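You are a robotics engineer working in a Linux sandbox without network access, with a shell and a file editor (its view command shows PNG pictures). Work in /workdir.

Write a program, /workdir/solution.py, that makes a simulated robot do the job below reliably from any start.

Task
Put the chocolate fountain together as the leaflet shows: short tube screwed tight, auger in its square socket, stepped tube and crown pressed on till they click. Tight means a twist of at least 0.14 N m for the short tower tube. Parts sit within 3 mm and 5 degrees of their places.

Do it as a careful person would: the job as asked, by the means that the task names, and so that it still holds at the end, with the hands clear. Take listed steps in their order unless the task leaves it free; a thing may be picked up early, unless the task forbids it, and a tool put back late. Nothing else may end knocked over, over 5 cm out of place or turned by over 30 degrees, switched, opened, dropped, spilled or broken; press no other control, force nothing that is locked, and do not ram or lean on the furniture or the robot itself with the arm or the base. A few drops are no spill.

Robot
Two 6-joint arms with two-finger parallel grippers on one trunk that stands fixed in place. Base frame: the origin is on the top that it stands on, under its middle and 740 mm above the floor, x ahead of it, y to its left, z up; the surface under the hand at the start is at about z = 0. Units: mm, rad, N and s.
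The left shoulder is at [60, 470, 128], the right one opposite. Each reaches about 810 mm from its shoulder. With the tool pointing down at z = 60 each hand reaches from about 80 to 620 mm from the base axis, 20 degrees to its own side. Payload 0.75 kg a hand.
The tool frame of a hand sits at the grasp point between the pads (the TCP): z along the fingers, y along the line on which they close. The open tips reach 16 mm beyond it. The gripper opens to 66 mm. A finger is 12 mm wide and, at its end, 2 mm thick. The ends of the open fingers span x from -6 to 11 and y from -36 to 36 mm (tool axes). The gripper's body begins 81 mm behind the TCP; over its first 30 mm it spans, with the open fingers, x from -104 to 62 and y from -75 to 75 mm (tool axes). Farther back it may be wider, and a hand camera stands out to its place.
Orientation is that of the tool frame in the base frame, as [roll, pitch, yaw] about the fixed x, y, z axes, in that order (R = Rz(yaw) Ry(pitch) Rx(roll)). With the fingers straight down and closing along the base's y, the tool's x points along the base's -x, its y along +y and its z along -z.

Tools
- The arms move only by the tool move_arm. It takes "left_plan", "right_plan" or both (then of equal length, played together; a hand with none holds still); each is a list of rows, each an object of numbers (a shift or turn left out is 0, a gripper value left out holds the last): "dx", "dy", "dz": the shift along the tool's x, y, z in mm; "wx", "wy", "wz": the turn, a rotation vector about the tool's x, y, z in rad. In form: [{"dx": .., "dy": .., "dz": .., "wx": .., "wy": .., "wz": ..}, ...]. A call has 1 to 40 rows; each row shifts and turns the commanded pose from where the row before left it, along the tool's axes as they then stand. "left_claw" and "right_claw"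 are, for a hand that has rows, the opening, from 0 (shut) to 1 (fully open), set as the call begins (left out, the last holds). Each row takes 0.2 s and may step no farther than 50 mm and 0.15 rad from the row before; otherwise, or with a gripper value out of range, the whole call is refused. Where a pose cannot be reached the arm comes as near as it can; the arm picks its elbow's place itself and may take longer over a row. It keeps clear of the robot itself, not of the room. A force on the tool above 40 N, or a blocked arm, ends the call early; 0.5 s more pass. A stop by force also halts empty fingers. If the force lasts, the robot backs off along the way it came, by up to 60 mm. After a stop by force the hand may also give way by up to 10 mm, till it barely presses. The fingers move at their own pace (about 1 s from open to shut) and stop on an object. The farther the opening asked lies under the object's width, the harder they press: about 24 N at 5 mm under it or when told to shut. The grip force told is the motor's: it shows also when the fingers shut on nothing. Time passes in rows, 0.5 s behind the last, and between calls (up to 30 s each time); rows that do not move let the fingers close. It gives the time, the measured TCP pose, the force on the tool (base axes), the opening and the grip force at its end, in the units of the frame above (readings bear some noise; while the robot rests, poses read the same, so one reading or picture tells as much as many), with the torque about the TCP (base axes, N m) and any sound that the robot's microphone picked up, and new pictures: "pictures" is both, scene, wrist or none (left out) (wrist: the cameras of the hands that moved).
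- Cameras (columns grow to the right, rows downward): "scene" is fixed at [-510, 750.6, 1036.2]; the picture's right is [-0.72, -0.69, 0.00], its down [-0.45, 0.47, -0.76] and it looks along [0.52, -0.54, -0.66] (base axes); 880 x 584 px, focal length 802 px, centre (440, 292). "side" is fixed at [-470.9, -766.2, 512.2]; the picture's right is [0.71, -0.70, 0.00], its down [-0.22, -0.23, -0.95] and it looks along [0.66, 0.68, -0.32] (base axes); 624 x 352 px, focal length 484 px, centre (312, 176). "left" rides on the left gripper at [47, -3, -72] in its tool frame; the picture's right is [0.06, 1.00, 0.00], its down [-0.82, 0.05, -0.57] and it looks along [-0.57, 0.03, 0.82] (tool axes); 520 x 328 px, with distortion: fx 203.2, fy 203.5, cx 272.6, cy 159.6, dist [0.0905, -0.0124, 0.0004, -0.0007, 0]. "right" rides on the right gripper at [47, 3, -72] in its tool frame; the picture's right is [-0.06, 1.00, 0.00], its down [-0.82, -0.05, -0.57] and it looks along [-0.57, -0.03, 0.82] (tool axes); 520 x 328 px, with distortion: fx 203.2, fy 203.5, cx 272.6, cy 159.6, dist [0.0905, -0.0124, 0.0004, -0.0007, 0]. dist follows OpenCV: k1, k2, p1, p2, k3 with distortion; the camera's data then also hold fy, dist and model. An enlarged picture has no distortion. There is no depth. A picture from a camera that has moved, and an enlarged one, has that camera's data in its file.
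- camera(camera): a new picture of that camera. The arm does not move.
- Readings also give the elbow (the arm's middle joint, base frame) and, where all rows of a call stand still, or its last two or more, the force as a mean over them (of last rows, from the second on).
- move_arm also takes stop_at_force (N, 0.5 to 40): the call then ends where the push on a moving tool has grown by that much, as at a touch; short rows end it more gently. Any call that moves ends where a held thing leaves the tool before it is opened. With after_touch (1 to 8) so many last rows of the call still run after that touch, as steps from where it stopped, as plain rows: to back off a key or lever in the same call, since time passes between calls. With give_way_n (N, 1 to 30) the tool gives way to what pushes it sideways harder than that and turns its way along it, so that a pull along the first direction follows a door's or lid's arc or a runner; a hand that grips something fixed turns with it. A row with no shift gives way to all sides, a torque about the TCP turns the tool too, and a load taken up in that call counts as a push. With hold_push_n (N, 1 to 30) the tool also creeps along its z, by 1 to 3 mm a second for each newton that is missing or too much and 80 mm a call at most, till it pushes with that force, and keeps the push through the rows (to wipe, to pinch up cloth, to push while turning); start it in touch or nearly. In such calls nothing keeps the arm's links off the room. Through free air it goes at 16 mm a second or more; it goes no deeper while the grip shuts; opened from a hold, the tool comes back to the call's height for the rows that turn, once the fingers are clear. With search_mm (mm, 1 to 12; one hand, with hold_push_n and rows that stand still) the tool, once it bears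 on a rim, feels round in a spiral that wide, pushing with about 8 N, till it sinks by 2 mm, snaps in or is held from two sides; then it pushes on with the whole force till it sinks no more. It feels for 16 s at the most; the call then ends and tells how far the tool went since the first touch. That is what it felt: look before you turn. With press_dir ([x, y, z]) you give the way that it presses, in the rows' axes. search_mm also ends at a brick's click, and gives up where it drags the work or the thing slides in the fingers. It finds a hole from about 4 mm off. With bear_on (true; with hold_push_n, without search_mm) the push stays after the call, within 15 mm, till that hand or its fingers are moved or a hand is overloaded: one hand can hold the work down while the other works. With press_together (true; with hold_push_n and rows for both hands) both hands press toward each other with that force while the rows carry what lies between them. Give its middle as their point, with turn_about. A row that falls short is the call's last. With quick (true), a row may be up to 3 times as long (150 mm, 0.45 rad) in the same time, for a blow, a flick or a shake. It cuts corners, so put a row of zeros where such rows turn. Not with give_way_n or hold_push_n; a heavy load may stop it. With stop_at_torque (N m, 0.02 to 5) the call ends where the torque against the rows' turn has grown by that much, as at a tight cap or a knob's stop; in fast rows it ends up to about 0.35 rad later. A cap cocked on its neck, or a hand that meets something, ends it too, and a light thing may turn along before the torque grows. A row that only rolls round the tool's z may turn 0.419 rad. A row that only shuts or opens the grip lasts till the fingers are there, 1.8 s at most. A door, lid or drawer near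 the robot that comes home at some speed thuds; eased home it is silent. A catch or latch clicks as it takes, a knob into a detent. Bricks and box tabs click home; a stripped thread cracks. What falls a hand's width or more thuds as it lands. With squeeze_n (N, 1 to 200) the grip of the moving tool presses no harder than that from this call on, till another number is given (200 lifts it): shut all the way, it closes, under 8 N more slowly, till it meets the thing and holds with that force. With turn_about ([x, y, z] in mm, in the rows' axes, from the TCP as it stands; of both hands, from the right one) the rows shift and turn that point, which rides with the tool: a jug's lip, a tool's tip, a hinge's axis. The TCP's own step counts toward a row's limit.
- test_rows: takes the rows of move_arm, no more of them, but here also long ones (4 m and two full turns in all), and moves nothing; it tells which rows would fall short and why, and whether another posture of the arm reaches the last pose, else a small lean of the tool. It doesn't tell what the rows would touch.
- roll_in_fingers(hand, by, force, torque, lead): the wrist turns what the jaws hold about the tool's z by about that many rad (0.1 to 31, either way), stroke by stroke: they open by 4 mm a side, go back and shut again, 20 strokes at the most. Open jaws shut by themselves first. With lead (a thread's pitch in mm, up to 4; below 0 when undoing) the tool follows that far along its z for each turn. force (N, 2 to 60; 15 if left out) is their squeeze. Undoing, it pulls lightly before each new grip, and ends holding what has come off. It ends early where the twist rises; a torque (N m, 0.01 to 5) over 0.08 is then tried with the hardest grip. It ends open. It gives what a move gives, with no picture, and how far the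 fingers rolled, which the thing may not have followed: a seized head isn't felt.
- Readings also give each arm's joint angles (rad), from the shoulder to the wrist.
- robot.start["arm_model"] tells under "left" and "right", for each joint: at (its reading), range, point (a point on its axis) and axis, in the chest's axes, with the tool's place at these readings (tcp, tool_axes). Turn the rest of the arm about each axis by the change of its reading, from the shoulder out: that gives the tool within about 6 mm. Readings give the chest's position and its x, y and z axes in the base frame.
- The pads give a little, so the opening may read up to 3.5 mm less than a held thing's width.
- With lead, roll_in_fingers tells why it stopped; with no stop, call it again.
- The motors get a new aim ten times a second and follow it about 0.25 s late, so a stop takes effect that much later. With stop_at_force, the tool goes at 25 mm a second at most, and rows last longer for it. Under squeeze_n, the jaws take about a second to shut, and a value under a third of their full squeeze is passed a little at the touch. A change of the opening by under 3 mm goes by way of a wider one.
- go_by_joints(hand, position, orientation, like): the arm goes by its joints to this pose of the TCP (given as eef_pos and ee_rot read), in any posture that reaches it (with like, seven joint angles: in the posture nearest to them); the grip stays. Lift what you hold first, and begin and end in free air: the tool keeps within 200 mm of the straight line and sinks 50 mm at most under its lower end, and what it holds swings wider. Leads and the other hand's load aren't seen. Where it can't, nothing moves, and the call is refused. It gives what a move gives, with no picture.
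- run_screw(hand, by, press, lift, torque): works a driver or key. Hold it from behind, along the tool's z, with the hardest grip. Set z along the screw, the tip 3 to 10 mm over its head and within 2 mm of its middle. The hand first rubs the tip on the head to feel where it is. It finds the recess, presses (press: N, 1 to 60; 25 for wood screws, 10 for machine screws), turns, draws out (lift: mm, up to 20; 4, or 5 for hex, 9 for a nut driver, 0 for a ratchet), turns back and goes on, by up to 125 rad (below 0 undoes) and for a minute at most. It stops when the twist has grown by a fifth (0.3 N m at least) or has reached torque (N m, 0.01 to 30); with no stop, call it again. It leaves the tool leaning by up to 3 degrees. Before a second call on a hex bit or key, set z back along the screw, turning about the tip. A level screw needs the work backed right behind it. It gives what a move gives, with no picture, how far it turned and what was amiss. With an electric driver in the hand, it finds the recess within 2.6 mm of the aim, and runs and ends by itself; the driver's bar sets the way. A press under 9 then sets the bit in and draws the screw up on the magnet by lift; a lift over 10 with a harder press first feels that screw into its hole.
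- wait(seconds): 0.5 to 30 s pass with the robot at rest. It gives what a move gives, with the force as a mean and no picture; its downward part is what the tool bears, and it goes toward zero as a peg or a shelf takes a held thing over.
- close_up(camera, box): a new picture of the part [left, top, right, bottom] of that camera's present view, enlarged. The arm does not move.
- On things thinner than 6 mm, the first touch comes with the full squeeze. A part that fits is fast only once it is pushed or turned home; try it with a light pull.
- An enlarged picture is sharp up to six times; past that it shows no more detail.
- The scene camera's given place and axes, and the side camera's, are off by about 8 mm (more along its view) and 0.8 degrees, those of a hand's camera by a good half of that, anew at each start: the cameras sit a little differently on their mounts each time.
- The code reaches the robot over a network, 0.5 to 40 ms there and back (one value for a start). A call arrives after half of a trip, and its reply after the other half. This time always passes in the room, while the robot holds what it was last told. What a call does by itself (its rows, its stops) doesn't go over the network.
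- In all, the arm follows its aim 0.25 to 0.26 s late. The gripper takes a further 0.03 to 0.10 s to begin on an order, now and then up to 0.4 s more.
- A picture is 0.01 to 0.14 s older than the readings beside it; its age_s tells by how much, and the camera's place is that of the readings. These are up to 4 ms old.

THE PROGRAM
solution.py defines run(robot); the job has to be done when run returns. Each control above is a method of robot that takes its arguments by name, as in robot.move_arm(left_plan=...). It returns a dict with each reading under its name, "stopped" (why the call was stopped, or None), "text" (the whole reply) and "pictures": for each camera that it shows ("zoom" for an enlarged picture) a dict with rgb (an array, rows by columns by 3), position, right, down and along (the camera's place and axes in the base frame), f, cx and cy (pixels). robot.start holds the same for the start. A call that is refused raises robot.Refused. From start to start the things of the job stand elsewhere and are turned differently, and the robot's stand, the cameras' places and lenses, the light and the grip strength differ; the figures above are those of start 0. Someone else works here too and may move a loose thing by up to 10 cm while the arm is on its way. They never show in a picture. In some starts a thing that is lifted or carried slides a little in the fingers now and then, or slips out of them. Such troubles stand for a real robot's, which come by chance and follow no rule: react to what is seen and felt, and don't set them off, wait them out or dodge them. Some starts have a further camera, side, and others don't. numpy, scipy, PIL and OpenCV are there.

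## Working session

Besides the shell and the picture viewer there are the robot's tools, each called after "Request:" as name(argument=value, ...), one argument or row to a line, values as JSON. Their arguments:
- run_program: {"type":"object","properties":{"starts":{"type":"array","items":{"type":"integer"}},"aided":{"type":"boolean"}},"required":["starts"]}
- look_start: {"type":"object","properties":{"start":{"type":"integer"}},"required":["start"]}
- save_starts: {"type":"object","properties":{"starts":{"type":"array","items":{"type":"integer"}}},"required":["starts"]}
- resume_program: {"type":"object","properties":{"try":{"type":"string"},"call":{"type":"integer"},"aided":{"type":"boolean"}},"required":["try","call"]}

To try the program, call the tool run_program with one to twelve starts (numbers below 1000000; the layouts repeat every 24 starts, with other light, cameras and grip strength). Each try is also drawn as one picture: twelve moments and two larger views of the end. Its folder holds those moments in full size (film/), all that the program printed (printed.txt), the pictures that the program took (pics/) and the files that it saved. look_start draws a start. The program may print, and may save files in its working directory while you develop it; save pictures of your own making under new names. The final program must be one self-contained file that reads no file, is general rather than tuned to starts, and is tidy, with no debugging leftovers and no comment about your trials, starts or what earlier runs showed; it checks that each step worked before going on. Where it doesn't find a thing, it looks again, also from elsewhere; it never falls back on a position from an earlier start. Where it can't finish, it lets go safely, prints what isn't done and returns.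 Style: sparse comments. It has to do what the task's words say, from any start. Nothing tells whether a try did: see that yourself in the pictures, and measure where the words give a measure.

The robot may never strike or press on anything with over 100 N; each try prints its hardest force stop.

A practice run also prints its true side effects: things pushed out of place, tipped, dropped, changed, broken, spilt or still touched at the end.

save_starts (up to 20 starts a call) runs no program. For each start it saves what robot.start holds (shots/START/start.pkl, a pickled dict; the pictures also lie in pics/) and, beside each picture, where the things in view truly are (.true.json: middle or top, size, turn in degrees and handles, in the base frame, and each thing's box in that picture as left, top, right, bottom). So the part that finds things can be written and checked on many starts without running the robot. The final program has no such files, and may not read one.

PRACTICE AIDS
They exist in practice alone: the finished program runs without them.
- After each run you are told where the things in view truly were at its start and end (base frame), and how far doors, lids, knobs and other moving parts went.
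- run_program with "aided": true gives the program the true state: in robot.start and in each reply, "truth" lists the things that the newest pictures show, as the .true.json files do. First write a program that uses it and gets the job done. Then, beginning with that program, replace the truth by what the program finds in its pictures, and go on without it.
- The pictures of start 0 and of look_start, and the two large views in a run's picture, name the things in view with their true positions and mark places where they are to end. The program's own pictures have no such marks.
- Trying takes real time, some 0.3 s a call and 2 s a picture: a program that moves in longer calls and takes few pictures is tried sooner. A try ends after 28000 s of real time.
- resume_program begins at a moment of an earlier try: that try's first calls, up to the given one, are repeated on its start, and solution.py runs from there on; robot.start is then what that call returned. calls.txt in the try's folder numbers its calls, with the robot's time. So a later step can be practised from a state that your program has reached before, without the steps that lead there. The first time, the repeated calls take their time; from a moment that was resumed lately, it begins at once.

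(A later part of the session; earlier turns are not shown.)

```bash
cd /workdir; ls dev; cat dev/final.sh; wc -l solution.py; awk 'length>120 {print NR": "length}' solution.py
```

```text
a_geom.py
b_vision.py
build.sh
c_shapes.py
ck.py
ck.sh
d_model.py
dbg.py
drops.py
e_arm.py
f_cell.py
fake.py
final.sh
g_find.py
h_scout.py
i_task.py
j_run.py
lg.sh
log.txt
mont.py
off.py
old
tool.py
x10.py
x11.py
x12.py
x13.py
x14.py
x15.py
x16.py
x7.py
x8.py
x9.py
#!/bin/bash
cd /workdir/dev; cat [a-j]_*.py | grep -vE '^\s*log\(|^\s*print\(step.name, repr' > ../solution.py; python3 -B -c "import sys; sys.path.insert(0,'/workdir'); import solution"; awk 'length > 120 {print FILENAME": "FNR": "length}' ../solution.py; wc -l ../solution.py
2037 solution.py
270: 121
897: 122
1448: 124
1784: 122
1863: 121
1914: 121
```

```bash
cd /workdir; sed -n 1,520p solution.py
```

```text
"""Assembles the chocolate fountain with two arms.

Every part is recognised and measured by fitting its ring edges to the pictures. All those measurements go into
one least-squares model of the parts, the cameras and the arms' joint errors, which the motions are aimed by.
"""
from collections import namedtuple
from contextlib import suppress
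from itertools import chain, combinations, cycle, islice, product

import cv2
import numpy as np
from numpy.lib.stride_tricks import sliding_window_view
from scipy.linalg import cho_factor, cho_solve
from scipy.ndimage import maximum_filter
from scipy.sparse.csgraph import connected_components
from scipy.spatial import ConvexHull, KDTree
from scipy.spatial.transform import Rotation

UP = np.array([0., 0., 1.])
EYE = np.eye(3)
DOWN = np.diag([-1., 1., -1.])
DEG = np.pi / 180
HANDS = ('left', 'right')
RNG = np.random.default_rng(0)


class Trouble(Exception):
    """A step did not work."""


class Moved(Trouble):
    """The named part is not where it was."""


class Lost(Trouble):
    """A part has left the fingers."""


class Awry(Trouble):
    """A part has turned too far in the fingers."""


class Hidden(Trouble):
    """A part in the fingers cannot be made out."""


class Askew(Trouble):
    """A part on the tower does not sit right."""


def turn(v):
    return cv2.Rodrigues(np.asarray(v, float))[0]


def rotvec(R):
    return Rotation.from_matrix(R).as_rotvec()


def norm(v):
    return np.linalg.norm(v, axis=-1)


def unit(v):
    return v / (norm(v)[..., None] + 1e-12)


def skew(v):
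    return np.array([[0, -v[2], v[1]], [v[2], 0, -v[0]], [-v[1], v[0], 0.]])


def swing(a, b):
    """The shortest turn that takes direction a to direction b."""
    c = np.cross(a, b)
    return unit(c) * np.arctan2(norm(c), a @ b)


def heading(az):
    return np.array([np.cos(az), np.sin(az), 0.])


def attitude(az, pitch, roll=0.):
    """Tool axes, leaning by pitch from straight down toward the heading az."""
    return turn(UP * az) @ turn([0, -pitch, 0]) @ DOWN @ turn(UP * roll)


def wrap(a, period=2 * np.pi):
    return (a + period / 2) % period - period / 2


def spread(mm, rad):
    return np.diag([mm ** 2] * 3 + [rad ** 2] * 3)


# ---------------------------------------------------------------- pictures and edge fitting

class Picture:
    def __init__(self, data):
        self.rgb = data['rgb']
        self.f = np.array([data['f'], data.get('fy', data['f'])])
        self.c = np.array([data['cx'], data['cy']]) - 0.5
        self.dist = None if data.get('dist') is None else list(data['dist'])
        self.h, self.w = self.rgb.shape[:2]
        self.smooth = cv2.GaussianBlur(self.rgb.astype(np.float32), (0, 0), 0.6)

    def pixel(self, P):
        z = np.maximum(P[..., 2], 1.)
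        x, y = P[..., 0] / z, P[..., 1] / z
        if self.dist is not None:
            k1, k2, p1, p2, k3 = self.dist
            r2 = np.minimum(x * x + y * y, 4)
            k = 1 + r2 * (k1 + r2 * (k2 + r2 * k3))
            x, y = x * k + 2 * p1 * x * y + p2 * (r2 + 2 * x * x), y * k + p1 * (r2 + 2 * y * y) + 2 * p2 * x * y
        return np.stack([x, y], -1) * self.f + self.c

    def rays(self, uv):
        K = np.array([[self.f[0], 0, self.c[0]], [0, self.f[1], self.c[1]], [0, 0, 1]])
        xy = cv2.undistortPoints(uv[:, None], K, np.array(self.dist or [0] * 5, float))[:, 0]
        return unit(np.c_[xy, np.ones(len(xy))])

    def shows(self, uv):
        return (uv[..., 0] > 3) & (uv[..., 0] < self.w - 4) & (uv[..., 1] > 3) & (uv[..., 1] < self.h - 4)

    def crossings(self, uv, n, reach, most):
        """Offsets and strengths of the edges that cross the normals n at uv."""
        off = np.arange(-reach - 1, reach + 1.01, 0.5)
        along, line = np.stack([-n[:, 1], n[:, 0]], 1), 0
        for a in (-1.5, 0, 1.5):
            at = ((uv + a * along)[:, None] + n[:, None] * off[None, :, None]).astype(np.float32)
            line = line + cv2.remap(self.smooth, at[..., 0], at[..., 1], cv2.INTER_CUBIC,
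                                    borderMode=cv2.BORDER_REPLICATE) / 3
        g = np.sqrt(((line[:, 2:] - line[:, :-2]) ** 2).mean(2))
        lo, m, hi = g[:, :-2], g[:, 1:-1], g[:, 2:]
        w = np.where((m > lo) & (m >= hi), m * m / (m * m + 16) * (0.6 + 0.4 * m / (m + 20)), 0)
        off = off[2:-2] + 0.5 * np.clip(0.5 * (lo - hi) / np.minimum(lo - 2 * m + hi, -1e-6), -.5, .5)
        best = np.argsort(-w, 1)[:, :most]
        return np.take_along_axis(off, best, 1), np.take_along_axis(w, best, 1)


def edge_field(rgb, blur):
    """Edge direction as a doubled angle, with a strength that saturates."""
    im = cv2.GaussianBlur(rgb.astype(np.float32), (0, 0), blur)
    gx, gy = cv2.Sobel(im, -1, 1, 0) / 8, cv2.Sobel(im, -1, 0, 1) / 8
    xx, yy, xy = (gx * gx).sum(2), (gy * gy).sum(2), (gx * gy).sum(2)
    m = np.sqrt(xx + yy)
    w = 1 / (m + 12 / blur) / (m + 1e-3)
    return (xx - yy) * w, 2 * xy * w


def trace(pic, shape, t, R, screens, gap):
    """The shape's visible edges at the pose (t, R) in camera axes: pixels, normals and the normals' Jacobian."""
    depth = max((t + R[:, 2] * shape.height / 2)[2], 50.)
    P, T = shape.edges(-R.T @ t, gap * depth / pic.f[0])
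    Q = P @ R.T
    seen = pic.shows(pic.pixel(Q + t)) & ((Q + t)[:, 2] > 10)
    for other, t2, R2 in screens:
        if seen.any():
            seen[seen] = ~other.hides((Q[seen] + t - t2) @ R2, -R2.T @ t2)
    Q, T = Q[seen], T[seen] @ R.T
    uv = pic.pixel(Q + t)
    D = np.stack([(pic.pixel(Q + t + 0.01 * e) - uv) / 0.01 for e in EYE], 2)
    d = unit((D * T[:, None]).sum(2))
    n = np.stack([d[:, 1], -d[:, 0]], 1)
    G = (D * n[..., None]).sum(1)
    return uv, n, np.c_[G, np.cross(Q, G)]


def best_shifts(pic, uv, n, reach):
    corner = np.floor(uv.min(0)).astype(int)
    at, score = np.round(uv - corner).astype(int), 0
    for field, value in zip(edge_field(pic.rgb, 2.), (n[:, 0] ** 2 - n[:, 1] ** 2, 2 * n[:, 0] * n[:, 1])):
        stencil = np.zeros(at.max(0)[::-1] + 1, np.float32)
        np.add.at(stencil, (at[:, 1], at[:, 0]), value / len(uv))
        window = np.pad(field, reach + 1)[corner[1] + 1:, corner[0] + 1:]
        window = window[:stencil.shape[0] + 2 * reach, :stencil.shape[1] + 2 * reach]
        score = score + cv2.matchTemplate(window, stencil, cv2.TM_CCORR)
    i, j = np.nonzero((score == maximum_filter(score, 9)) & (score >= score.max() - 0.3 * abs(score.max())))
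    return [np.array([j[k], i[k]]) - reach for k in np.argsort(-score[i, j])[:3]]


def anneal(J, off, w, starts, stiffness, mean, widths):
    """From many starts at once, the pose step that lays the most model edges on picture edges."""
    X, J, off, w = (a.astype(np.float32) for a in (starts, J, off, w))
    JJ = (J[:, :, None] * J[:, None]).reshape(len(J), -1)
    for k, width in enumerate(widths):
        e = off - (X @ J.T)[..., None]
        p = w * np.exp(-0.5 * (e / width) ** 2)
        pull, hold = (p * p * e).sum(2) / ((p * p).sum(2) + 1e-12), 0.5 * p.max(2)
        score = hold.sum(1) - 0.5 * (((X - mean) @ stiffness) * (X - mean)).sum(1)
        H = (hold @ JJ).reshape(-1, 6, 6) / width ** 2 + stiffness
        g = (hold * pull) @ J / width ** 2 + (mean - X) @ stiffness
        X = (X + np.linalg.solve(H, g[..., None])[..., 0]).astype(np.float32)
        if k % 4 == 3 and len(X) > 8:
            keep = np.argsort(-score)[:len(X) // 2]
            X, score = X[keep], score[keep]
    return X[score.argmax()].astype(float), score.max()


class Fit:
    def __init__(self, t, R, score, uv, J, support):
        self.t, self.R, self.score, self.uv, self.support = t, R, score, uv, support
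        self.quality = support.mean()
        self.info = J.T @ (J * support[:, None])


def fit_shape(pic, shape, t0, R0, cov, screens=()):
    """The pose in camera axes at which the shape best matches the picture, near (t0, R0) with covariance cov."""
    uv, n, J = trace(pic, shape, t0, R0, screens, 4)
    if len(uv) < 20:
        return None
    stiffness, guesses, best = np.linalg.inv(cov), [(np.zeros(6), cov)], None
    doubt = np.sqrt(((J @ cov) * J).sum(1).max())
    if doubt > 3:
        slide = np.linalg.pinv(n, rcond=1e-2) @ J
        gain = cov @ slide.T @ np.linalg.inv(slide @ cov @ slide.T + 2 * np.eye(2))
        guesses = [(gain @ d, cov - gain @ slide @ cov) for d in best_shifts(pic, uv, n, int(min(3 * doubt, 150)))]
    rounds = ((7, 96, np.repeat([2.5, 1.6, 1.1, .8], 4)), (5, 48, np.repeat([1.2, .9, .7], 4)),
              (4, 1, np.repeat([.7, .6], 3)))
    for x, C in guesses:
        for k, (gap, tries, widths) in enumerate(rounds):
            uv, n, J = trace(pic, shape, t0 + x[:3], turn(x[3:]) @ R0, screens, gap)
            if len(uv) < 12:
                break
            reach = (int(np.clip(2.5 * np.sqrt(abs((J @ C) * J).sum(1).max()), 5, 20)), 7, 3)[k]
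            off, w = pic.crossings(uv, n, reach, gap)
            if k:
                C = np.linalg.inv(stiffness + J.T @ J / len(J) / 2)
            starts = RNG.multivariate_normal(np.zeros(6), C, tries, method='eigh', check_valid='ignore')
            starts[0] = 0
            step, score = anneal(J, off, w, starts, stiffness, -x, widths)
            x = x + step
        else:
            if best is None or score > best.score:
                support = (w * np.exp(-0.5 * ((off - (J @ step)[:, None]) / 0.6) ** 2)).max(1)
                best = Fit(t0 + x[:3], turn(x[3:]) @ R0, score, uv + n * (J @ step)[:, None], J, support)
    return best


def refit(pic, shape, t, R, screens, side, deep):
    """Fits the shape near a pose whose middle is unsure by so much across the view and along it."""
    middle = R[:, 2] * shape.height / 2
    cov, lever = spread(side, 0.07), np.eye(6)
    cov[:3, :3] += np.outer(*[deep * unit(t + middle)] * 2)
    lever[:3, 3:] = skew(middle)
    return fit_shape(pic, shape, t, R, lever @ cov @ lever.T, screens)


def outlines(shape, depth, gap):
    """The shape at all its turns on a camera's axis: its axes, and its edges' places and doubled normals as complex
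    numbers."""
    for tilt in np.arange(3, 180, 6) * DEG:
        for roll in np.arange(1 if shape.round else 3) * 120 * DEG:
            R = turn([tilt, 0, 0]) @ turn(UP * roll)
            t = depth * UP - R[:, 2] * shape.height / 2
            P, T = shape.edges(-R.T @ t, gap)
            P, T = P @ R.T + t, T @ R.T
            at = (P[:, 0] + 1j * P[:, 1]) / P[:, 2]
            normal = -np.exp(2j * np.angle(T[:, 0] + 1j * T[:, 1] - at * T[:, 2]))
            for spin in np.linspace(0, 2 * np.pi, int(60 * np.sin(tilt)) + 3, endpoint=False):
                yield turn(UP * spin) @ R, at * np.exp(1j * spin), normal * np.exp(2j * spin)


def rough_poses(pic, shape, ray, depths, reach, count=30, mm=2.):
    """The poses in camera axes, at any turn and within reach of the ray, whose edges match the picture best."""
    axes, middle, f = turn(swing(UP, unit(ray))), UP * shape.height / 2, np.mean(depths) / mm
    size, reach = int(1.2 * norm(shape.skin - middle).max() * f / min(depths)) + 2, int(reach / mm)
    span = np.arange(-2 * (size + reach), 2 * (size + reach) + 2) / 2 - 0.25
    uv = pic.pixel(np.stack(np.meshgrid(span, span, f), -1)[:, :, 0] @ axes.T)
    level = cv2.remap(pic.smooth, np.float32(uv), None, cv2.INTER_LINEAR, borderMode=cv2.BORDER_REPLICATE)
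    tint = np.log(level + 20) - np.log(level + 20).mean(2, keepdims=True)
    field = (np.dstack(edge_field(400 * tint, 1.2)) + 0.5 * np.dstack(edge_field(level, 1.2))) * pic.shows(uv)[..., None]
    field = cv2.resize(cv2.GaussianBlur(field, (0, 0), 0.9), None, fx=.5, fy=.5, interpolation=cv2.INTER_AREA)
    windows, found, poses = sliding_window_view(field.view(np.complex64)[..., 0], (2 * reach + 1,) * 2), [], []
    for depth in depths:
        for R, at, normal in outlines(shape, depth, 2 * mm):
            rows, columns = (np.round(a * f).astype(int) + size for a in (at.imag, at.real))
            match = (np.complex64(normal.conj()) @ windows[rows, columns].reshape(len(at), -1)).real / len(at) ** 0.6
            y, x = divmod(match.argmax(), 2 * reach + 1)
            found.append((match.max(), np.array([x - reach, y - reach, f]), depth, R))
    for _, ray, depth, R in sorted(found, key=lambda pose: -pose[0])[:1500]:
        view = axes @ turn(swing(UP, unit(ray)))
        c, R = depth * view[:, 2], view @ R
        if len(poses) < count and all(norm((c - c2) * [1, 1, .2]) > 10 or R[:, 2] @ R2[:, 2] < .97 for c2, R2 in poses):
            poses.append((c, R))
    return [(c - R @ middle, R) for c, R in poses]

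# ---------------------------------------------------------------- shapes

def ring(r, z, gap, phase=0.):
    n = int(np.clip(2 * np.pi * r / gap, 16, 200))
    a = (np.arange(n) + phase) * 2 * np.pi / n
    return np.stack([r * np.cos(a), r * np.sin(a), z + 0 * a], 1), np.stack([-np.sin(a), np.cos(a), 0 * a], 1)


def line(a, b, gap):
    n = int(np.clip(norm(b - a) / gap, 1, 150))
    return a + np.outer((np.arange(n) + 0.5) / n, b - a), np.tile(unit(b - a), (n, 1))


def box(xs, ys, zs):
    return np.array([(x, y, z) for z in zs for x in xs for y in ys], float)


class Shape:
    round = True

    def edges(self, eye, gap):
        """The edge points that can be seen from eye, and their tangents."""
        P, T = (np.vstack(a) for a in zip((np.zeros((0, 3)),) * 2, *self.curves(eye, gap)))
        seen = ~self.hides(P, eye)
        return P[seen], T[seen]


class Turned(Shape):
    """A solid of revolution: its section as (radius, height), the corners that show as rings, and the faces
    that show as outlines."""

    def __init__(self, section, rings=(), sides=()):
        self.section, self.rings, self.sides = np.array(section, float), rings, sides
        self.radius, self.height = self.section.max(0)
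        self.skin = np.vstack([ring(r, z, 12)[0] for r, z in self.section if r > 0])

    def curves(self, eye, gap):
        for i in self.rings:
            yield ring(*self.section[i], gap, 0.37 * i)
        for i in self.sides:
            a, b = self.section[i], self.section[i + 1]
            dr, dz = unit(b - a)
            c = (dz * a[0] + dr * (eye[2] - a[1])) / (dz * max(np.hypot(*eye[:2]), 1e-6))
            for sign in (-1, 1) if abs(c) < 0.97 else ():
                out = heading(np.arctan2(eye[1], eye[0]) + sign * np.arccos(c))
                yield line((a[0] + 0.02) * out + a[1] * UP, (b[0] + 0.02) * out + b[1] * UP, gap)

    def hides(self, P, eye):
        a, b = self.section, np.roll(self.section, -1, 0)
        far = norm(eye - P)[:, None]
        D = (eye - P) / far
        dr, dz = (b - a).T
        flat = abs(dz) < 1e-3
        dz = np.where(flat, 1e-3, dz)
        r0, r1 = a[:, 0] + dr / dz * (P[:, 2:] - a[:, 1]), dr / dz * D[:, 2:]
        A = (D[:, :2] ** 2).sum(1)[:, None] - r1 ** 2
        B = (P[:, :2] * D[:, :2]).sum(1)[:, None] - r0 * r1
        disc = B * B - A * ((P[:, :2] ** 2).sum(1)[:, None] - r0 ** 2)
        t = (a[:, 1] - P[:, 2:]) / np.where(abs(D[:, 2:]) < 1e-9, 1e-9, D[:, 2:])
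        r = np.hypot(P[:, :1] + t * D[:, :1], P[:, 1:2] + t * D[:, 1:2])
        hit = flat & (t > 0.7) & (t < far) & ((r - a[:, 0]) * (r - b[:, 0]) < 0)
        for sign in (-1, 1):
            t = (sign * np.sqrt(np.maximum(disc, 0)) - B) / np.where(abs(A) < 1e-9, 1e-9, A)
            u = (P[:, 2:] + t * D[:, 2:] - a[:, 1]) / dz
            hit |= ~flat & (disc > 0) & (t > 0.7) & (t < far) & (u >= 0) & (u <= 1)
        return hit.any(1)

    def distance(self, P):
        """How far the points are outside the shape; below zero inside it."""
        a, d = self.section, np.roll(self.section, -1, 0) - self.section
        e = np.stack([np.hypot(P[:, 0], P[:, 1]), P[:, 2]], 1)[:, None] - a
        gap = norm(e - d * np.clip((e * d).sum(2) / (d * d).sum(1), 0, 1)[..., None]).min(1)
        u = e[..., 1] / np.where(d[:, 1], d[:, 1], 1e-9)
        return np.where(((u >= 0) & (u < 1) & (u * d[:, 0] > e[..., 0])).sum(1) % 2, -gap, gap)


class Tumbled(Turned):
    """A solid of revolution as it shows from any side. Rings that are seen edge-on count by their length in view."""

    def edges(self, eye, gap):
        P, T = super().edges(eye, gap / 3)
        keep = np.diff(np.cumsum(norm(np.cross(unit(P - eye), T))) // 3, prepend=0) > 0
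        return P[keep], T[keep]


def rod(radius, low, high, rings=(), sides=()):
    return Turned([(0, low), (radius, low), (radius, high), (0, high)], rings, sides)


class Block(Shape):
    """The convex hull of some corners."""
    round = False

    def __init__(self, corners):
        hull = ConvexHull(corners)
        self.planes = np.unique(hull.equations.round(6), axis=0)
        self.radius, self.height = np.hypot(*corners[:, :2].T).max(), corners[:, 2].max()
        on = abs(corners @ self.planes[:, :3].T + self.planes[:, 3]) < 1e-3
        self.lines = [(corners[i], corners[j]) for i in hull.vertices for j in hull.vertices
                      if i < j and (on[i] & on[j]).sum() > 1]
        self.skin = np.vstack([corners] + [line(a, b, 12)[0] for a, b in self.lines])

    def curves(self, eye, gap):
        return [line(a, b, gap) for a, b in self.lines]

    def hides(self, P, eye):
        far = norm(eye - P)[:, None]
        rate = (eye - P) / far @ self.planes[:, :3].T
        t = -(P @ self.planes[:, :3].T + self.planes[:, 3] + 0.01) / np.where(abs(rate) < 1e-9, 1e-9, rate)
        return np.where(rate < 0, t, 0.7).max(1, initial=0.7) < np.where(rate < 0, far, np.minimum(t, far)).min(1)

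    def distance(self, P):
        return (P @ self.planes[:, :3].T + self.planes[:, 3]).max(1)


class Group(Shape):
    """Shapes that share one frame."""

    def __init__(self, *members):
        self.members, self.round = members, all(m.round for m in members)
        self.radius, self.height = max(m.radius for m in members), max(m.height for m in members)
        self.skin = np.vstack([m.skin for m in members])

    def curves(self, eye, gap):
        return [c for m in self.members for c in m.curves(eye, gap)]

    def hides(self, P, eye):
        return np.any([m.hides(P, eye) for m in self.members], 0)

    def distance(self, P):
        return np.min([m.distance(P) for m in self.members], 0)


class Flights(Turned):
    """The auger's screw: seven turns, of which the ends run out into the shaft."""
    round = False

    def __init__(self):
        super().__init__([(0, 22), (13, 22), (13, 163), (0, 163)])

    def curves(self, eye, gap):
        a = np.arange(2.5, 14 * np.pi - 2.5, gap / 13)
        for face in (-1, 1):
            yield (np.stack([13 * np.cos(a), 13 * np.sin(a), 22.5 + face + a * 10 / np.pi], 1),
                   unit(np.stack([-13 * np.sin(a), 13 * np.cos(a), 10 / np.pi + 0 * a], 1)))

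    def hides(self, P, eye):
        D = unit(eye - P)
        A, B = (D[:, :2] ** 2).sum(1) + 1e-9, (P[:, :2] * D[:, :2]).sum(1)
        half = np.sqrt(np.maximum(B * B - A * ((P[:, :2] ** 2).sum(1) - 169), 0))
        near, far = np.maximum((-B - half) / A, 0), np.clip((-B + half) / A, 0, norm(eye - P))
        Q = P[:, None] + np.linspace(near, far, 7).T[..., None] * D[:, None]
        lap = np.floor((Q[..., 2] - 22.5) / 20 - np.unwrap(np.arctan2(Q[..., 1], Q[..., 0])) / 2 / np.pi)
        return ((lap[:, 1:] != lap[:, :-1]) & (Q[:, 1:, 2] > 24) & (Q[:, 1:, 2] < 161)).any(1) & (far > near)


class Ends(Group):
    """The auger with only the edges of its top and its square foot."""

    def curves(self, eye, gap):
        return [ring(*self.members[0].section[3], gap), *self.members[-1].curves(eye, gap)]


def screwed(p, R, angle):
    """The auger's pose when it is turned along its own thread, which leaves its flights looking the same."""
    return p + R[:, 2] * angle * 10 / np.pi, R @ turn(UP * angle)


class Socket(Turned):
    """The boss of the base, with the square mouth in its top."""
    round = False

    def __init__(self):
        super().__init__([(0, 78), (19.5, 78), (19.5, 91.7), (17.9, 94), (0, 94)], rings=(3,))

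    def curves(self, eye, gap):
        c = box((-5.4, 5.4), (-5.4, 5.4), (94,))[[0, 1, 3, 2, 0]]
        return [*super().curves(eye, 2 * gap), *(line(a, b, gap / 2) for a, b in zip(c, c[1:]))]


def tier(rim, collar, neck):
    dome = [(collar + (rim - collar) * u, neck * (1 - u * u)) for u in (1, .75, .4, 0)]
    return Turned(dome + [(collar, neck + 14), (collar - 3, neck + 14), (collar - 3, neck - 1.2)]
                  + [(r - 1.5, max(z - 1.2, 0)) for r, z in dome[2::-1]], rings=(0, 3, 4, 5, 6))


SHAPES = {
    'base': Turned([(0, 0), (70, 5), (70, 72), (90, 80), (104, 104), (97.9, 104), (86, 82.7), (75, 78), (19.5, 78),
                    (19.5, 91.7), (17.9, 94), (0, 94)], rings=(4, 5, 6)),
    'large tier': tier(72, 26, 28),
    'middle tier': tier(58, 23.5, 24),
    'small tier': tier(45, 21, 20),
    'crown': Turned([(21, 0), (21, 16), (27, 22), (27, 32), (25, 32), (25, 22.7), (14.4, 15), (18, 14), (18, 0)],
                    rings=(0, 3, 4, 5, 6)),
    'short tube': Turned([(25, 0), (25, 55), (22.5, 55), (22.5, 74), (21.5, 75), (19.65, 75), (18.7, 74),
                          (18.7, 62.5), (15.3, 62.5), (15.3, 0)], rings=range(1, 9)),
    'stepped tube': Turned([(18, 0), (18, 12), (22.5, 12), (22.5, 36), (20, 36), (20, 74), (17.5, 74), (17.5, 111),
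                            (16.7, 112), (15.2, 112), (15.2, 0)], rings=(2, 3, 4, 5, 6, 8, 9)),
    'stand': Block(box((-40, 40), (-40, 40), (0, 21))),
    'auger': Group(Turned([(0, 16), (5.75, 16), (5.75, 190.2), (4.6, 191.7), (0, 191.7)], rings=(3,), sides=(1,)),
                   Flights(), Block(box((-5, 5), (-5, 5), (0, 16)))),
}
TUMBLED = {
    **{name: Tumbled(shape.section, shape.rings, range(4)) for name, shape in SHAPES.items() if 'tier' in name},
    'crown': Tumbled([*SHAPES['crown'].section[:8], (18, 1), (18.8, 0)], (0, 2, 3, 4, 5, 6, 9), (0, 1, 2)),
    'short tube': Tumbled(SHAPES['short tube'].section, (0, 1, 2, 3, 5, 8, 9), (0, 2)),
    'stepped tube': Tumbled(SHAPES['stepped tube'].section, (0, 2, 3, 4, 5, 6, 8, 9, 10), (0, 2, 4, 6)),
    'auger': SHAPES['auger'],
}
SOCKET, AUGER_ENDS = Socket(), Ends(*SHAPES['auger'].members)

# The robot's own bulk; the gripper and its shut fingers are in tool axes.
GRIPPER = Group(Block(box((-25, 25), (-60, 60), (-81, -112))), Block(box((-25, 25), (-35, 35), (-112, -200))),
                Block(box((25, 62), (-22, 22), (-76, -100))), Block(box((-104, -25), (-24, 24), (-81, -140))))
FINGERS = [Block(np.r_[box((-2.5, 8), (0, 2.5 * s), (16.3,)), box((-25, 31), (0, 24 * s), (-52,)),
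                       box((-18, 24), (0, 26 * s), (-81,))]) for s in (1, -1)]
UPPER_ARM, FOREARM = rod(30, 0, 306), rod(32, 0, 300)
ARM_FOOT = Turned([(0, 0), (115, 0), (115, 22), (75, 22), (75, 80), (50, 80), (50, 150), (0, 150)])
MAST_FOOT, MAST = rod(47, 0, 85), rod(30, 40, 800)


# ---------------------------------------------------------------- the arms' geometry and the model of the scene

class Chain:
    """An arm's kinematics in the base frame."""
    JOINTS = [0, 1, 3, 4, 5, 6]

    def __init__(self, start, hand):
        m = start['arm_model'][hand]
        axes, chest = np.array(start['chest axes']).T, np.array(start['chest position'])
        self.q0, self.limits = np.array(m['at'])[self.JOINTS], np.array(m['range'])[self.JOINTS]
        self.points = np.array(m['point'])[self.JOINTS] @ axes.T + chest
        self.axes = unit(np.array(m['axis'])[self.JOINTS] @ axes.T)
        self.p0 = axes @ m['tcp'] + chest
        self.R0 = Rotation.from_matrix(axes @ np.array(m['tool_axes']).T).as_matrix()
```

```bash
cd /workdir; sed -n 520,1010p solution.py
```

```text
        self.R0 = Rotation.from_matrix(axes @ np.array(m['tool_axes']).T).as_matrix()
        self.shoulder = self.points[1]
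        self.limits[[2, 4], 0] = 0.3, 0.15  # keeps the elbow and the wrist from going straight

    def forward(self, q):
        """Tool place and axes, the joints' places, and the Jacobian."""
        R, t, points, axes = EYE, np.zeros(3), np.zeros((6, 3)), np.zeros((6, 3))
        for i in range(6):
            points[i], axes[i] = R @ self.points[i] + t, R @ self.axes[i]
            R = R @ turn(self.axes[i] * (q[i] - self.q0[i]))
            t = points[i] - R @ self.points[i]
        p = R @ self.p0 + t
        return p, R @ self.R0, points, np.vstack([np.cross(axes, p - points).T, axes.T])

    def inverse(self, p, R, q):
        scale = np.array([.005] * 3 + [1.] * 3)
        for _ in range(30):
            p1, R1, _, J = self.forward(q)
            e, J = np.r_[p - p1, cv2.Rodrigues(R @ R1.T)[0][:, 0]] * scale, J * scale[:, None]
            if abs(e).max() < 3e-5:
                return q
            step = np.linalg.solve(J.T @ J + 1e-4 * np.eye(6), J.T @ e)
            q = q + step * min(1, 0.5 / abs(step).max())
        return None

    def room(self, q):
        """How far the nearest joint is from its limit."""
        return min((q - self.limits[:, 0]).min(), (self.limits[:, 1] - q).min())

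    def bearing(self, p):
        return np.arctan2(*(p - self.shoulder)[1::-1])

    def guess(self, p, R):
        """A posture with the elbow up and the wrist bent down, near the pose."""
        side, az = np.sign(self.axes[0, 2]), self.bearing(p - 200 * R[:, 2])
        across = np.cross(UP, heading(az))
        return np.array([side * az, 0, 1.3, 0, 1.1, side * np.arctan2(R[:, 0] @ across, R[:, 1] @ across)])

    def angles(self, reply, hand):
        """The joint readings, with their rounding refined by the tool's position reading."""
        q = np.array(reply[hand + '_joint angles'])[self.JOINTS]
        p, _, _, J = self.forward(q)
        return q + J[:3].T @ np.linalg.solve(J[:3] @ J[:3].T + 300 ** 2 * EYE, reply[hand + '_eef_pos'] - p)


class Frame:
    """A pose, with its Jacobian (speed of the origin, turn rate) over the model's unknowns at index."""

    def __init__(self, p, R, index=(), J=np.zeros((6, 0))):
        self.p, self.R, self.index, self.J = p, R, np.array(index, int), J

    def at(self, height):
        return self.p + height * self.R[:, 2]

    def carry(self, p, R):
        """The pose that is (p, R) in this frame."""
        return self.p + self.R @ p, self.R @ R

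    def child(self, p, R, index, pivot):
        at = self.R @ p
        J = np.hstack([self.J, np.kron(np.eye(2), self.R)])
        J[:3, :-6] -= skew(at) @ self.J[3:]
        J[:3, -3:] = self.R @ skew(pivot * R[:, 2])
        return Frame(self.p + at, self.R @ R, np.r_[self.index, index], J)


class Stop:
    """An arm's reading at rest; its own unknowns take up the encoders' steps."""

    def __init__(self, hand, q, index=None):
        self.hand, self.q, self.index = hand, q, index


class Body:
    """Something rigid on the table, in a hand or on a parent. Its unknown turn is about the height pivot."""

    def __init__(self, shape, p, R, index, hand=None, parent=None, pivot=0.):
        self.shape, self.p, self.R, self.index = shape, p, R, index
        self.hand, self.parent, self.pivot = hand, parent, pivot


class Model:
    def __init__(self, start):
        self.x, self.sigma, self.sightings, self.factor = np.zeros(0), np.zeros(0), [], None
        self.chains = {h: Chain(start, h) for h in HANDS}
        self.errors = {h: self.unknowns([1 * DEG, .5 * DEG, .5 * DEG] + [3 * DEG] * 3 + [8, 8, 3]) for h in HANDS}
        self.cameras = {}
        for name, d in start['pictures'].items():
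            p = np.array(d['position'], float)
            R = Rotation.from_matrix(np.array([d['right'], d['down'], d['along']]).T).as_matrix()
            if name in HANDS:
                tool = Rotation.from_euler('xyz', start[name + '_ee_rot']).as_matrix()
                self.cameras[name] = Body(None, tool.T @ (p - start[name + '_eef_pos']), tool.T @ R,
                                          self.unknowns([4, 4, 5] + [.5 * DEG] * 3), name)
            else:
                self.cameras[name] = Body(None, p, R, self.unknowns([10] * 3 + [.8 * DEG] * 3))

    def unknowns(self, sigma):
        self.x, self.sigma, self.factor = np.r_[self.x, np.zeros(len(sigma))], np.r_[self.sigma, sigma], None
        return np.arange(len(self.x) - len(sigma), len(self.x))

    def tool(self, stop):
        index = self.errors[stop.hand]
        q = stop.q + self.x[index[:6]] + (0 if stop.index is None else self.x[stop.index])
        p, R, _, J = self.chains[stop.hand].forward(q)
        frame = Frame(p + self.x[index[6:]], R, index, np.hstack([J, np.eye(6)[:, :3]]))
        if stop.index is not None:
            frame.index, frame.J = np.r_[index, stop.index], np.hstack([frame.J, J])
        return frame

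    def local(self, body):
        R = turn(self.x[body.index[3:]]) @ body.R
        return body.p + self.x[body.index[:3]] + body.pivot * (body.R - R)[:, 2], R

    def frame(self, body, stops=None):
        return self.support(body, stops).child(*self.local(body), body.index, body.pivot)

    def support(self, body, stops):
        if body.hand:
            return self.tool(stops[body.hand])
        return self.frame(body.parent) if body.parent else Frame(np.zeros(3), EYE)

    def relative(self, camera, body, stops):
        """The body as the camera has it."""
        c, b = self.frame(self.cameras[camera], stops), self.frame(body, stops)
        J = np.hstack([b.J, -c.J])
        J[:3, len(b.index):] += skew(b.p - c.p) @ c.J[3:]
        index, back = np.unique(np.r_[b.index, c.index], return_inverse=True)
        J = np.kron(np.eye(2), c.R.T) @ J @ np.eye(len(index))[back]
        return Frame(c.R.T @ (b.p - c.p), c.R.T @ b.R, index, J)

    def covariance(self, frame):
        if self.factor is None:
            self.solve(1)
        J = np.zeros((6, len(self.x)))
        J[:, frame.index] = frame.J * self.sigma[frame.index]
        return J @ cho_solve(self.factor, J.T, check_finite=False)

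    def misfit(self, sighting):
        camera, body, stops, t, R, spins, weight = sighting
        f = self.relative(camera, body, stops)
        twist = swing(f.R[:, 2], R[:, 2]) if spins else cv2.Rodrigues(R @ f.R.T)[0][:, 0]
        return np.r_[t - f.p, twist], f

    def add(self, camera, body, stops, fit, spins):
        info = fit.info / (0.3 ** 2 + 0.002 * fit.support.sum())
        ray = np.r_[fit.t * 0.0012, 0, 0, 0]
        weight = info @ np.linalg.inv(np.eye(6) + (spread(0.08, 0.08 * DEG) + np.outer(ray, ray)) @ info)
        self.sightings.append((camera, body, dict(stops), fit.t, fit.R, spins, (weight + weight.T) / 2))
        self.solve()

    def solve(self, rounds=3):
        for k in range(rounds):
            H, g = np.eye(len(self.x)), -self.x / self.sigma
            for s in self.sightings:
                e, f = self.misfit(s)
                fresh = k == 0 and rounds > 1 and s is self.sightings[-1]
                W = s[-1] / (1 if fresh else 1 + e @ s[-1] @ e / 20)
                J = f.J * self.sigma[f.index]
                H[np.ix_(f.index, f.index)] += J.T @ W @ J
                g[f.index] += J.T @ W @ e
            self.factor = cho_factor(H, check_finite=False)
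            self.x = self.x + self.sigma * cho_solve(self.factor, g, check_finite=False)


# ---------------------------------------------------------------- moving an arm

def along(a, b):
    """A frame at a whose z points to b."""
    return a, turn(swing(UP, unit(b - a)))


def hand_solids(p, R, width):
    return [(FINGERS[0], p + R[:, 1] * width / 2, R), (FINGERS[1], p - R[:, 1] * width / 2, R), (GRIPPER, p, R)]


def gap_between(these, those):
    pairs = chain(product(these, those), product(those, these))
    return min(b.distance((a.skin @ A.T + p - q) @ B).min() for (a, p, A), (b, q, B) in pairs)


class Arm:
    SLACK = np.array([3.8, 9, 6, 2.5, 1.5, 3]) / 1000
    SAG = np.array([0, -4, -3, 0, -4.5, 0]) / 1000

    def __init__(self, cell, hand):
        self.cell, self.hand, self.model, self.chain = cell, hand, cell.model, cell.model.chains[hand]
        self.lag, self.stop, self.anchor = np.zeros(6), Stop(hand, None), None

    @property
    def held(self):
        return next((body for body in self.cell.parts.values() if body.hand == self.hand), None)

    def read(self, reply):
        self.q = self.chain.angles(reply, self.hand)
        self.width, self.grip = reply[self.hand + '_grip_width'], reply[self.hand + '_grasp_force']
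        self.force, self.twist = np.array(reply[self.hand + '_ft_force']), reply[self.hand + '_wrist_torque'][2]
        near = self.anchor is not None and abs(self.q - self.anchor).max() < 0.35
        self.stop = Stop(self.hand, self.q, self.stop.index if near else None)

    def fix(self):
        """The present stop, with unknowns for what the arm's model misses round this posture."""
        if self.stop.index is None:
            self.stop.index, self.anchor = self.model.unknowns([.0006] * 3 + [.001] * 3), self.q
        return self.stop

    def errors(self):
        x = self.model.x[self.model.errors[self.hand]]
        return x[:6] + (0 if self.stop.index is None else self.model.x[self.stop.index]), x[6:]

    def pose(self, q=None):
        """Where the tool truly is at these readings, with the joints' places."""
        dq, dp = self.errors()
        p, R, points, _ = self.chain.forward((self.q if q is None else q) + dq)
        return p + dp, R, points + dp

    def posture(self, p, R, near=None):
        """The readings at which the tool truly has this pose, or None."""
        dq, dp = self.errors()
        q = self.chain.inverse(p - dp, R, self.chain.guess(p, R) if near is None else near + dq)
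        if q is None:
            return None
        if near is None:
            q = wrap(q if q[4] > 0 else q * [1, 1, 1, 1, -1, 1] + [0, 0, 0, np.pi, 0, np.pi])
        return q - dq if self.chain.room(q - dq) > 0.04 else None

    def solids(self, q=None, width=None):
        """The arm's bulk as (shape, place, axes), from the fingers inward."""
        p, R, points = self.pose(q)
        return [*hand_solids(p, R, self.width if width is None else width),
                (FOREARM, *along(points[2], points[4])), (UPPER_ARM, *along(points[1], points[2]))]

    def sweep(self, a, b, mm=40., rad=0.13):
        """Postures that lead from a to b by the joints, a row apart."""
        J = [self.chain.forward(a + (b - a) * u)[3] @ (b - a) for u in (0, .5, 1)]
        n = int(np.ceil(max(max(norm(v[:3]) / mm, norm(v[3:]) / rad) for v in J) + 1e-6))
        return [a + (b - a) * (i + 1) / n for i in range(n)]

    def straight(self, p, R, mm=15., q=None):
        """Postures that lead the tool straight to this pose."""
        path = [self.q if q is None else q]
        p0, R0, _ = self.pose(path[0])
        w = rotvec(R @ R0.T)
        n = int(np.ceil(max(norm(p - p0) / mm, norm(w) / 0.08, 1e-6)))
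        for i in range(1, n + 1):
            path.append(self.posture(p0 + (p - p0) * i / n, turn(w * i / n) @ R0, path[-1]))
            if path[-1] is None or abs(path[-1] - path[-2]).max() > 0.5:
                return None
        return path[1:]

    def rows(self, path):
        """Rows along the path. Each joint is led by its friction's slack, on the side to which it moves."""
        rows, last = [], self.q
        p0, R0 = self.chain.forward(last + self.lag + self.SAG)[:2]
        for q in path:
            lag = self.SLACK * np.sign(q - last) * (abs(q - last) * len(path) > 8e-4)
            p, R = self.chain.forward(q + lag + self.SAG)[:2]
            d, w = R0.T @ (p - p0), rotvec(R0.T @ R)
            n = int(np.ceil(max(norm(d) / 49, norm(w) / 0.148, 1e-6)))
            for i in range(n):
                step = np.r_[turn(-w * i / n) @ d, w] / n
                rows.append(dict(zip(('dx', 'dy', 'dz', 'wx', 'wy', 'wz'), step.tolist())))
            last, p0, R0 = q, p, R
        return rows, lag

    def drive(self, path, touch=False, **options):
        """Runs the path and returns the last reply. Unless it may touch, a shortfall counts as the servo's bias."""
        for i in range(0, len(path), 30):
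            piece = path[i:i + 30]
            (rows, lag), far = self.rows(piece), abs(piece[-1] - self.q).max() > 0.15
            reply = self.call(rows + [{'dx': 0.}], **options)
            short = piece[-1] - self.q
            self.lag = lag + short * (1 if touch else 0.2 if far else 0.5)
            if reply['stopped']:
                self.lag = np.zeros(6)
                break
        return reply

    def call(self, rows, claw=None, **options):
        if claw is not None:
            options[self.hand + '_claw'] = float(np.clip(claw / 66, 0, 1))
        reply = self.cell.call('move_arm', **{self.hand + '_plan': rows}, **options)
        if self.held and 'left the tool' in str(reply['stopped']):
            self.lag = np.zeros(6)
            raise Lost(f'a part has left the {self.hand} hand')
        return reply

    def jaws(self, width):
        self.call([{'dx': 0.}] * 5, claw=width)

    def slide(self, p, R, mm=15., **options):
        path = self.straight(p, R, mm)
        if path is None:
            raise Trouble(f'the {self.hand} arm does not reach {p.round()}')
        return self.drive(path, **options)

    def shift(self, by, mm=15., **options):
        p, R, _ = self.pose()
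        return self.slide(p + by, R, mm, **options)

    def settle(self, p, R, within=0.3, tries=4):
        for _ in range(tries):
            at, axes, _ = self.pose()
            if norm(at - p) < within and norm(rotvec(axes @ R.T)) < within * DEG:
                break
            self.slide(p, R)


# ---------------------------------------------------------------- the work cell: seeing, and moving clear of things

class Cell:
    def __init__(self, robot):
        self.robot, self.model, self.parts, self.snaps = robot, Model(robot.start), {}, 0
        self.lenses = {name: Picture(d) for name, d in robot.start['pictures'].items()}
        self.fixed = [name for name in self.lenses if name not in HANDS]
        self.arms = {hand: Arm(self, hand) for hand in HANDS}
        for arm in self.arms.values():
            arm.read(robot.start)
        self.fixtures = [(MAST_FOOT, np.zeros(3), EYE), (MAST, *along(np.zeros(3), np.array([-.42, 0, 1])))]
        self.fixtures += [(ARM_FOOT, arm.chain.shoulder * [1, 1, 0], EYE) for arm in self.arms.values()]

    def call(self, name, **options):
        try:
            reply = getattr(self.robot, name)(**options)
        except self.robot.Refused as refusal:
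            raise Trouble(f'{name} was refused: {refusal}') from refusal
        heard = str(reply.get('heard'))
        self.snaps += heard.count('snap') - heard.count('pop')
        for hand, arm in self.arms.items():
            if hand + '_eef_pos' in reply:
                arm.read(reply)
        return reply

    def stops(self):
        return {hand: arm.stop for hand, arm in self.arms.items()}

    def frame(self, body):
        return self.model.frame(body, self.stops())

    def place(self, name, p, R, sigma, hand=None, parent=None, pivot=0., shape=None):
        """Takes the part to be at this pose, give or take sigma. What sits on it goes along."""
        old = self.parts.get(name)
        body = Body(shape or SHAPES[name], p, R, self.model.unknowns(sigma), hand, parent, pivot)
        f = self.model.support(body, self.stops())
        body.p, body.R = f.R.T @ (p - f.p), f.R.T @ R
        for other, b in self.parts.items():
            if old and b.parent is old:
                self.parts[other] = Body(b.shape, b.p, b.R, b.index, None, body, b.pivot)
        self.parts[name] = body
        return body

    def renew(self, name, sigma, pivot=0.):
        """Lets the part's pose be unknown again by that much."""
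        old, f = self.parts[name], self.frame(self.parts[name])
        return self.place(name, f.p, f.R, sigma, old.hand, old.parent, pivot, old.shape)

    def solids(self, without=()):
        frames = [(b.shape, self.frame(b)) for b in self.parts.values() if b not in without]
        return self.fixtures + [(shape, f.p, f.R) for shape, f in frames]

    def screens(self, camera, *bodies):
        """All that may hide the bodies, in the camera's axes."""
        c = self.frame(self.model.cameras[camera])
        solids = self.solids(bodies)
        for hand, arm in self.arms.items():
            solids = solids + arm.solids()[:2 if hand == camera else None]
        return [(shape, c.R.T @ (p - c.p), c.R.T @ R) for shape, p, R in solids]

    def sees(self, camera, body, shape=None):
        """The pixels and Jacobian of the body's edges that the camera should show."""
        f = self.model.relative(camera, body, self.stops())
        return trace(self.lenses[camera], shape or body.shape, f.p, f.R, self.screens(camera, body), 1)[::2]

    def zoom(self, camera, middle, half):
        size = np.array([self.lenses[camera].w, self.lenses[camera].h])
        middle, half = np.clip(middle, size / 12, size - size / 12), np.maximum(half, size / 12)
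        corners = np.r_[np.maximum(middle - half, 0), np.minimum(middle + half, size)]
        return Picture(self.call('close_up', camera=camera, box=corners.round().astype(int).tolist())['pictures']['zoom'])

    def look(self, camera, body, shape=None, yaws=(0,)):
        """Measures the body in a close-up, trying these turns about its axis. False where it does not show."""
        for hand in {camera, body.hand} & set(HANDS):
            self.arms[hand].fix()
        screens, shape = self.screens(camera, body), shape or body.shape
        f = self.model.relative(camera, body, self.stops())
        cov = self.model.covariance(f) + spread(0.3, 0.2 * DEG)
        uv, J = self.sees(camera, body, shape)
        if len(uv) < 25:
            return False
        margin = 2.5 * np.sqrt(((J @ cov) * J).sum(1).max()) + 3
        pic = self.zoom(camera, (uv.min(0) + uv.max(0)) / 2, np.ptp(uv, axis=0) / 2 + margin)
        fits = [(fit_shape(pic, shape, f.p, f.R @ turn(UP * yaw), cov, screens), yaw) for yaw in yaws]
        fit, yaw = max(fits, key=lambda pair: pair[0].quality if pair[0] else 0)
        if fit is None or fit.quality < 0.33:
            return False
        body.R = body.R @ turn(UP * yaw)
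        self.model.add(camera, body, self.stops(), fit, shape.round)
        return True

    def clearance(self, arm, q, solids, width=None, load=None, table=-4.):
        """The least gap between the solids or the table and the arm, with a load (shape, place, axes) in its tool."""
        own = arm.solids(q, width)
        if load:
            _, p, R = own[2]
            own.append((load[0], p + R @ load[1], R @ load[2]))
        skin = np.vstack([shape.skin @ R.T + p for shape, p, R in own if shape not in (FOREARM, UPPER_ARM)])
        links = np.vstack([p + np.outer(np.linspace(low, shape.height, 8), R[:, 2])
                           for (shape, p, R), low in zip(own[3:5], (0, 150))])
        P, thick = np.vstack([skin, links]), np.r_[np.zeros(len(skin)), np.full(len(links), FOREARM.radius)]
        least = (P[:, 2] - thick).min() - table
        for shape, p, R in solids:
            local = (P - p) @ R
            near = (np.hypot(local[:, 0], local[:, 1]) - thick < shape.radius + 60) & (local[:, 2] < shape.height + 90)
            if near.any():
                least = min(least, (shape.distance(local[near]) - thick[near]).min())
        return least

    def other(self, arm):
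        return self.arms[HANDS[arm.hand == 'left']]

    def route(self, arm, goal, margins=(20,)):
        """A path by the joints to the posture that keeps clear of everything, or None."""
        solids = self.solids([arm.held]) + self.other(arm).solids()
        load = arm.held and (arm.held.shape, *self.model.local(arm.held))

        def gap(q):
            return self.clearance(arm, q, solids, load=load)

        def raised(q, by):
            return np.clip(q + by * np.array([0, -1, 0, 0, 1, 0]), *(arm.chain.limits.T + [[0.07], [-0.07]]))

        p, R, _ = arm.pose()
        aside = [arm.posture(p + 50 * heading(az), R, arm.q) for az in np.arange(8) * np.pi / 4]
        ways = [[raised(arm.q, a), raised(goal, b)] for a in (0, .15, .35, .6) for b in (0, .15, .35, .6)]
        ways += [[raised(arm.q, a), via, raised(goal, a)] for a in (0, .3) for via in self.vias(arm, goal)]
        ways += [[q, raised(q, a), raised(goal, .15)] for q in aside if q is not None for a in (.35, .6)]
        ways = sorted(([arm.q, *way, goal] for way in ways), key=lambda way: norm(np.diff(way, axis=0)).sum())
        for margin in margins:
            need = min(margin, gap(arm.q) - 1, gap(goal) - 1)
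            for way in ways:
                path = [q for a, b in zip(way, way[1:]) if norm(b - a) > 1e-6 for q in arm.sweep(a, b)] or [goal]
                if all(gap(q) > need for q in path[::-1]):
                    return path
        return None

    def vias(self, arm, goal):
        mid = (arm.q + goal) / 2
        return [np.array([q1, q2, 1.2, mid[3], 1.3, mid[5]]) for q1 in (arm.q[0], mid[0], goal[0]) for q2 in (-.5, -.1)]

    def travel(self, arm, goal, **options):
        path = None if goal is None else self.route(arm, goal, (20, 8))
        if path is None:
            raise Trouble(f'the {arm.hand} arm has no clear way')
        self.follow(arm, path, **options)

    def follow(self, arm, path, **options):
        reply = arm.drive(path, **options)
        if reply['stopped']:
            raise Trouble(f'the {arm.hand} arm was stopped: {reply["stopped"]}')

    def aim(self, arm, eye, target, spin=0.):
        """The posture that puts the hand's camera at eye, with the target in the free part of its picture."""
        p, R = self.model.local(self.model.cameras[arm.hand])
        sight = R @ unit(np.array([0, -0.2, 1]))
        axes = attitude(arm.chain.bearing(eye), 0, spin)
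        axes = turn(swing(axes @ sight, unit(target - eye))) @ axes
        return arm.posture(eye - axes @ p, axes)

    def vantage(self, arm, target, stances, sides=(0, .5, -.5, 1, -1, 1.6, -1.6, 2.3, -2.3), avoid=(), without=()):
        """Takes the hand's camera to the first stance (back, up) and side from which it has the target in view."""
        solids = self.solids() + self.other(arm).solids() + list(avoid)
        for back, up in stances:
            for side in sides:
                az = arm.chain.bearing(target) + side
                eye = target - back * heading(az) + up * UP
                q = self.aim(arm, eye, target, np.clip(wrap(arm.chain.bearing(eye) - az), -2.4, 2.4))
                if q is None or self.clearance(arm, q, solids) < 30:
                    continue
                if any(shape.hides((target - p)[None] @ R, (eye - p) @ R)[0] for shape, p, R in self.solids(without)):
                    continue
                path = self.route(arm, q)
                if path:
                    self.follow(arm, path)
                    return True
        return False

    def park(self, arm):
        q = arm.posture(arm.chain.shoulder + [220, 0, 250], attitude(0, 0.3))
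        if abs(q - arm.q).max() > 0.1:
            self.travel(arm, q)
```

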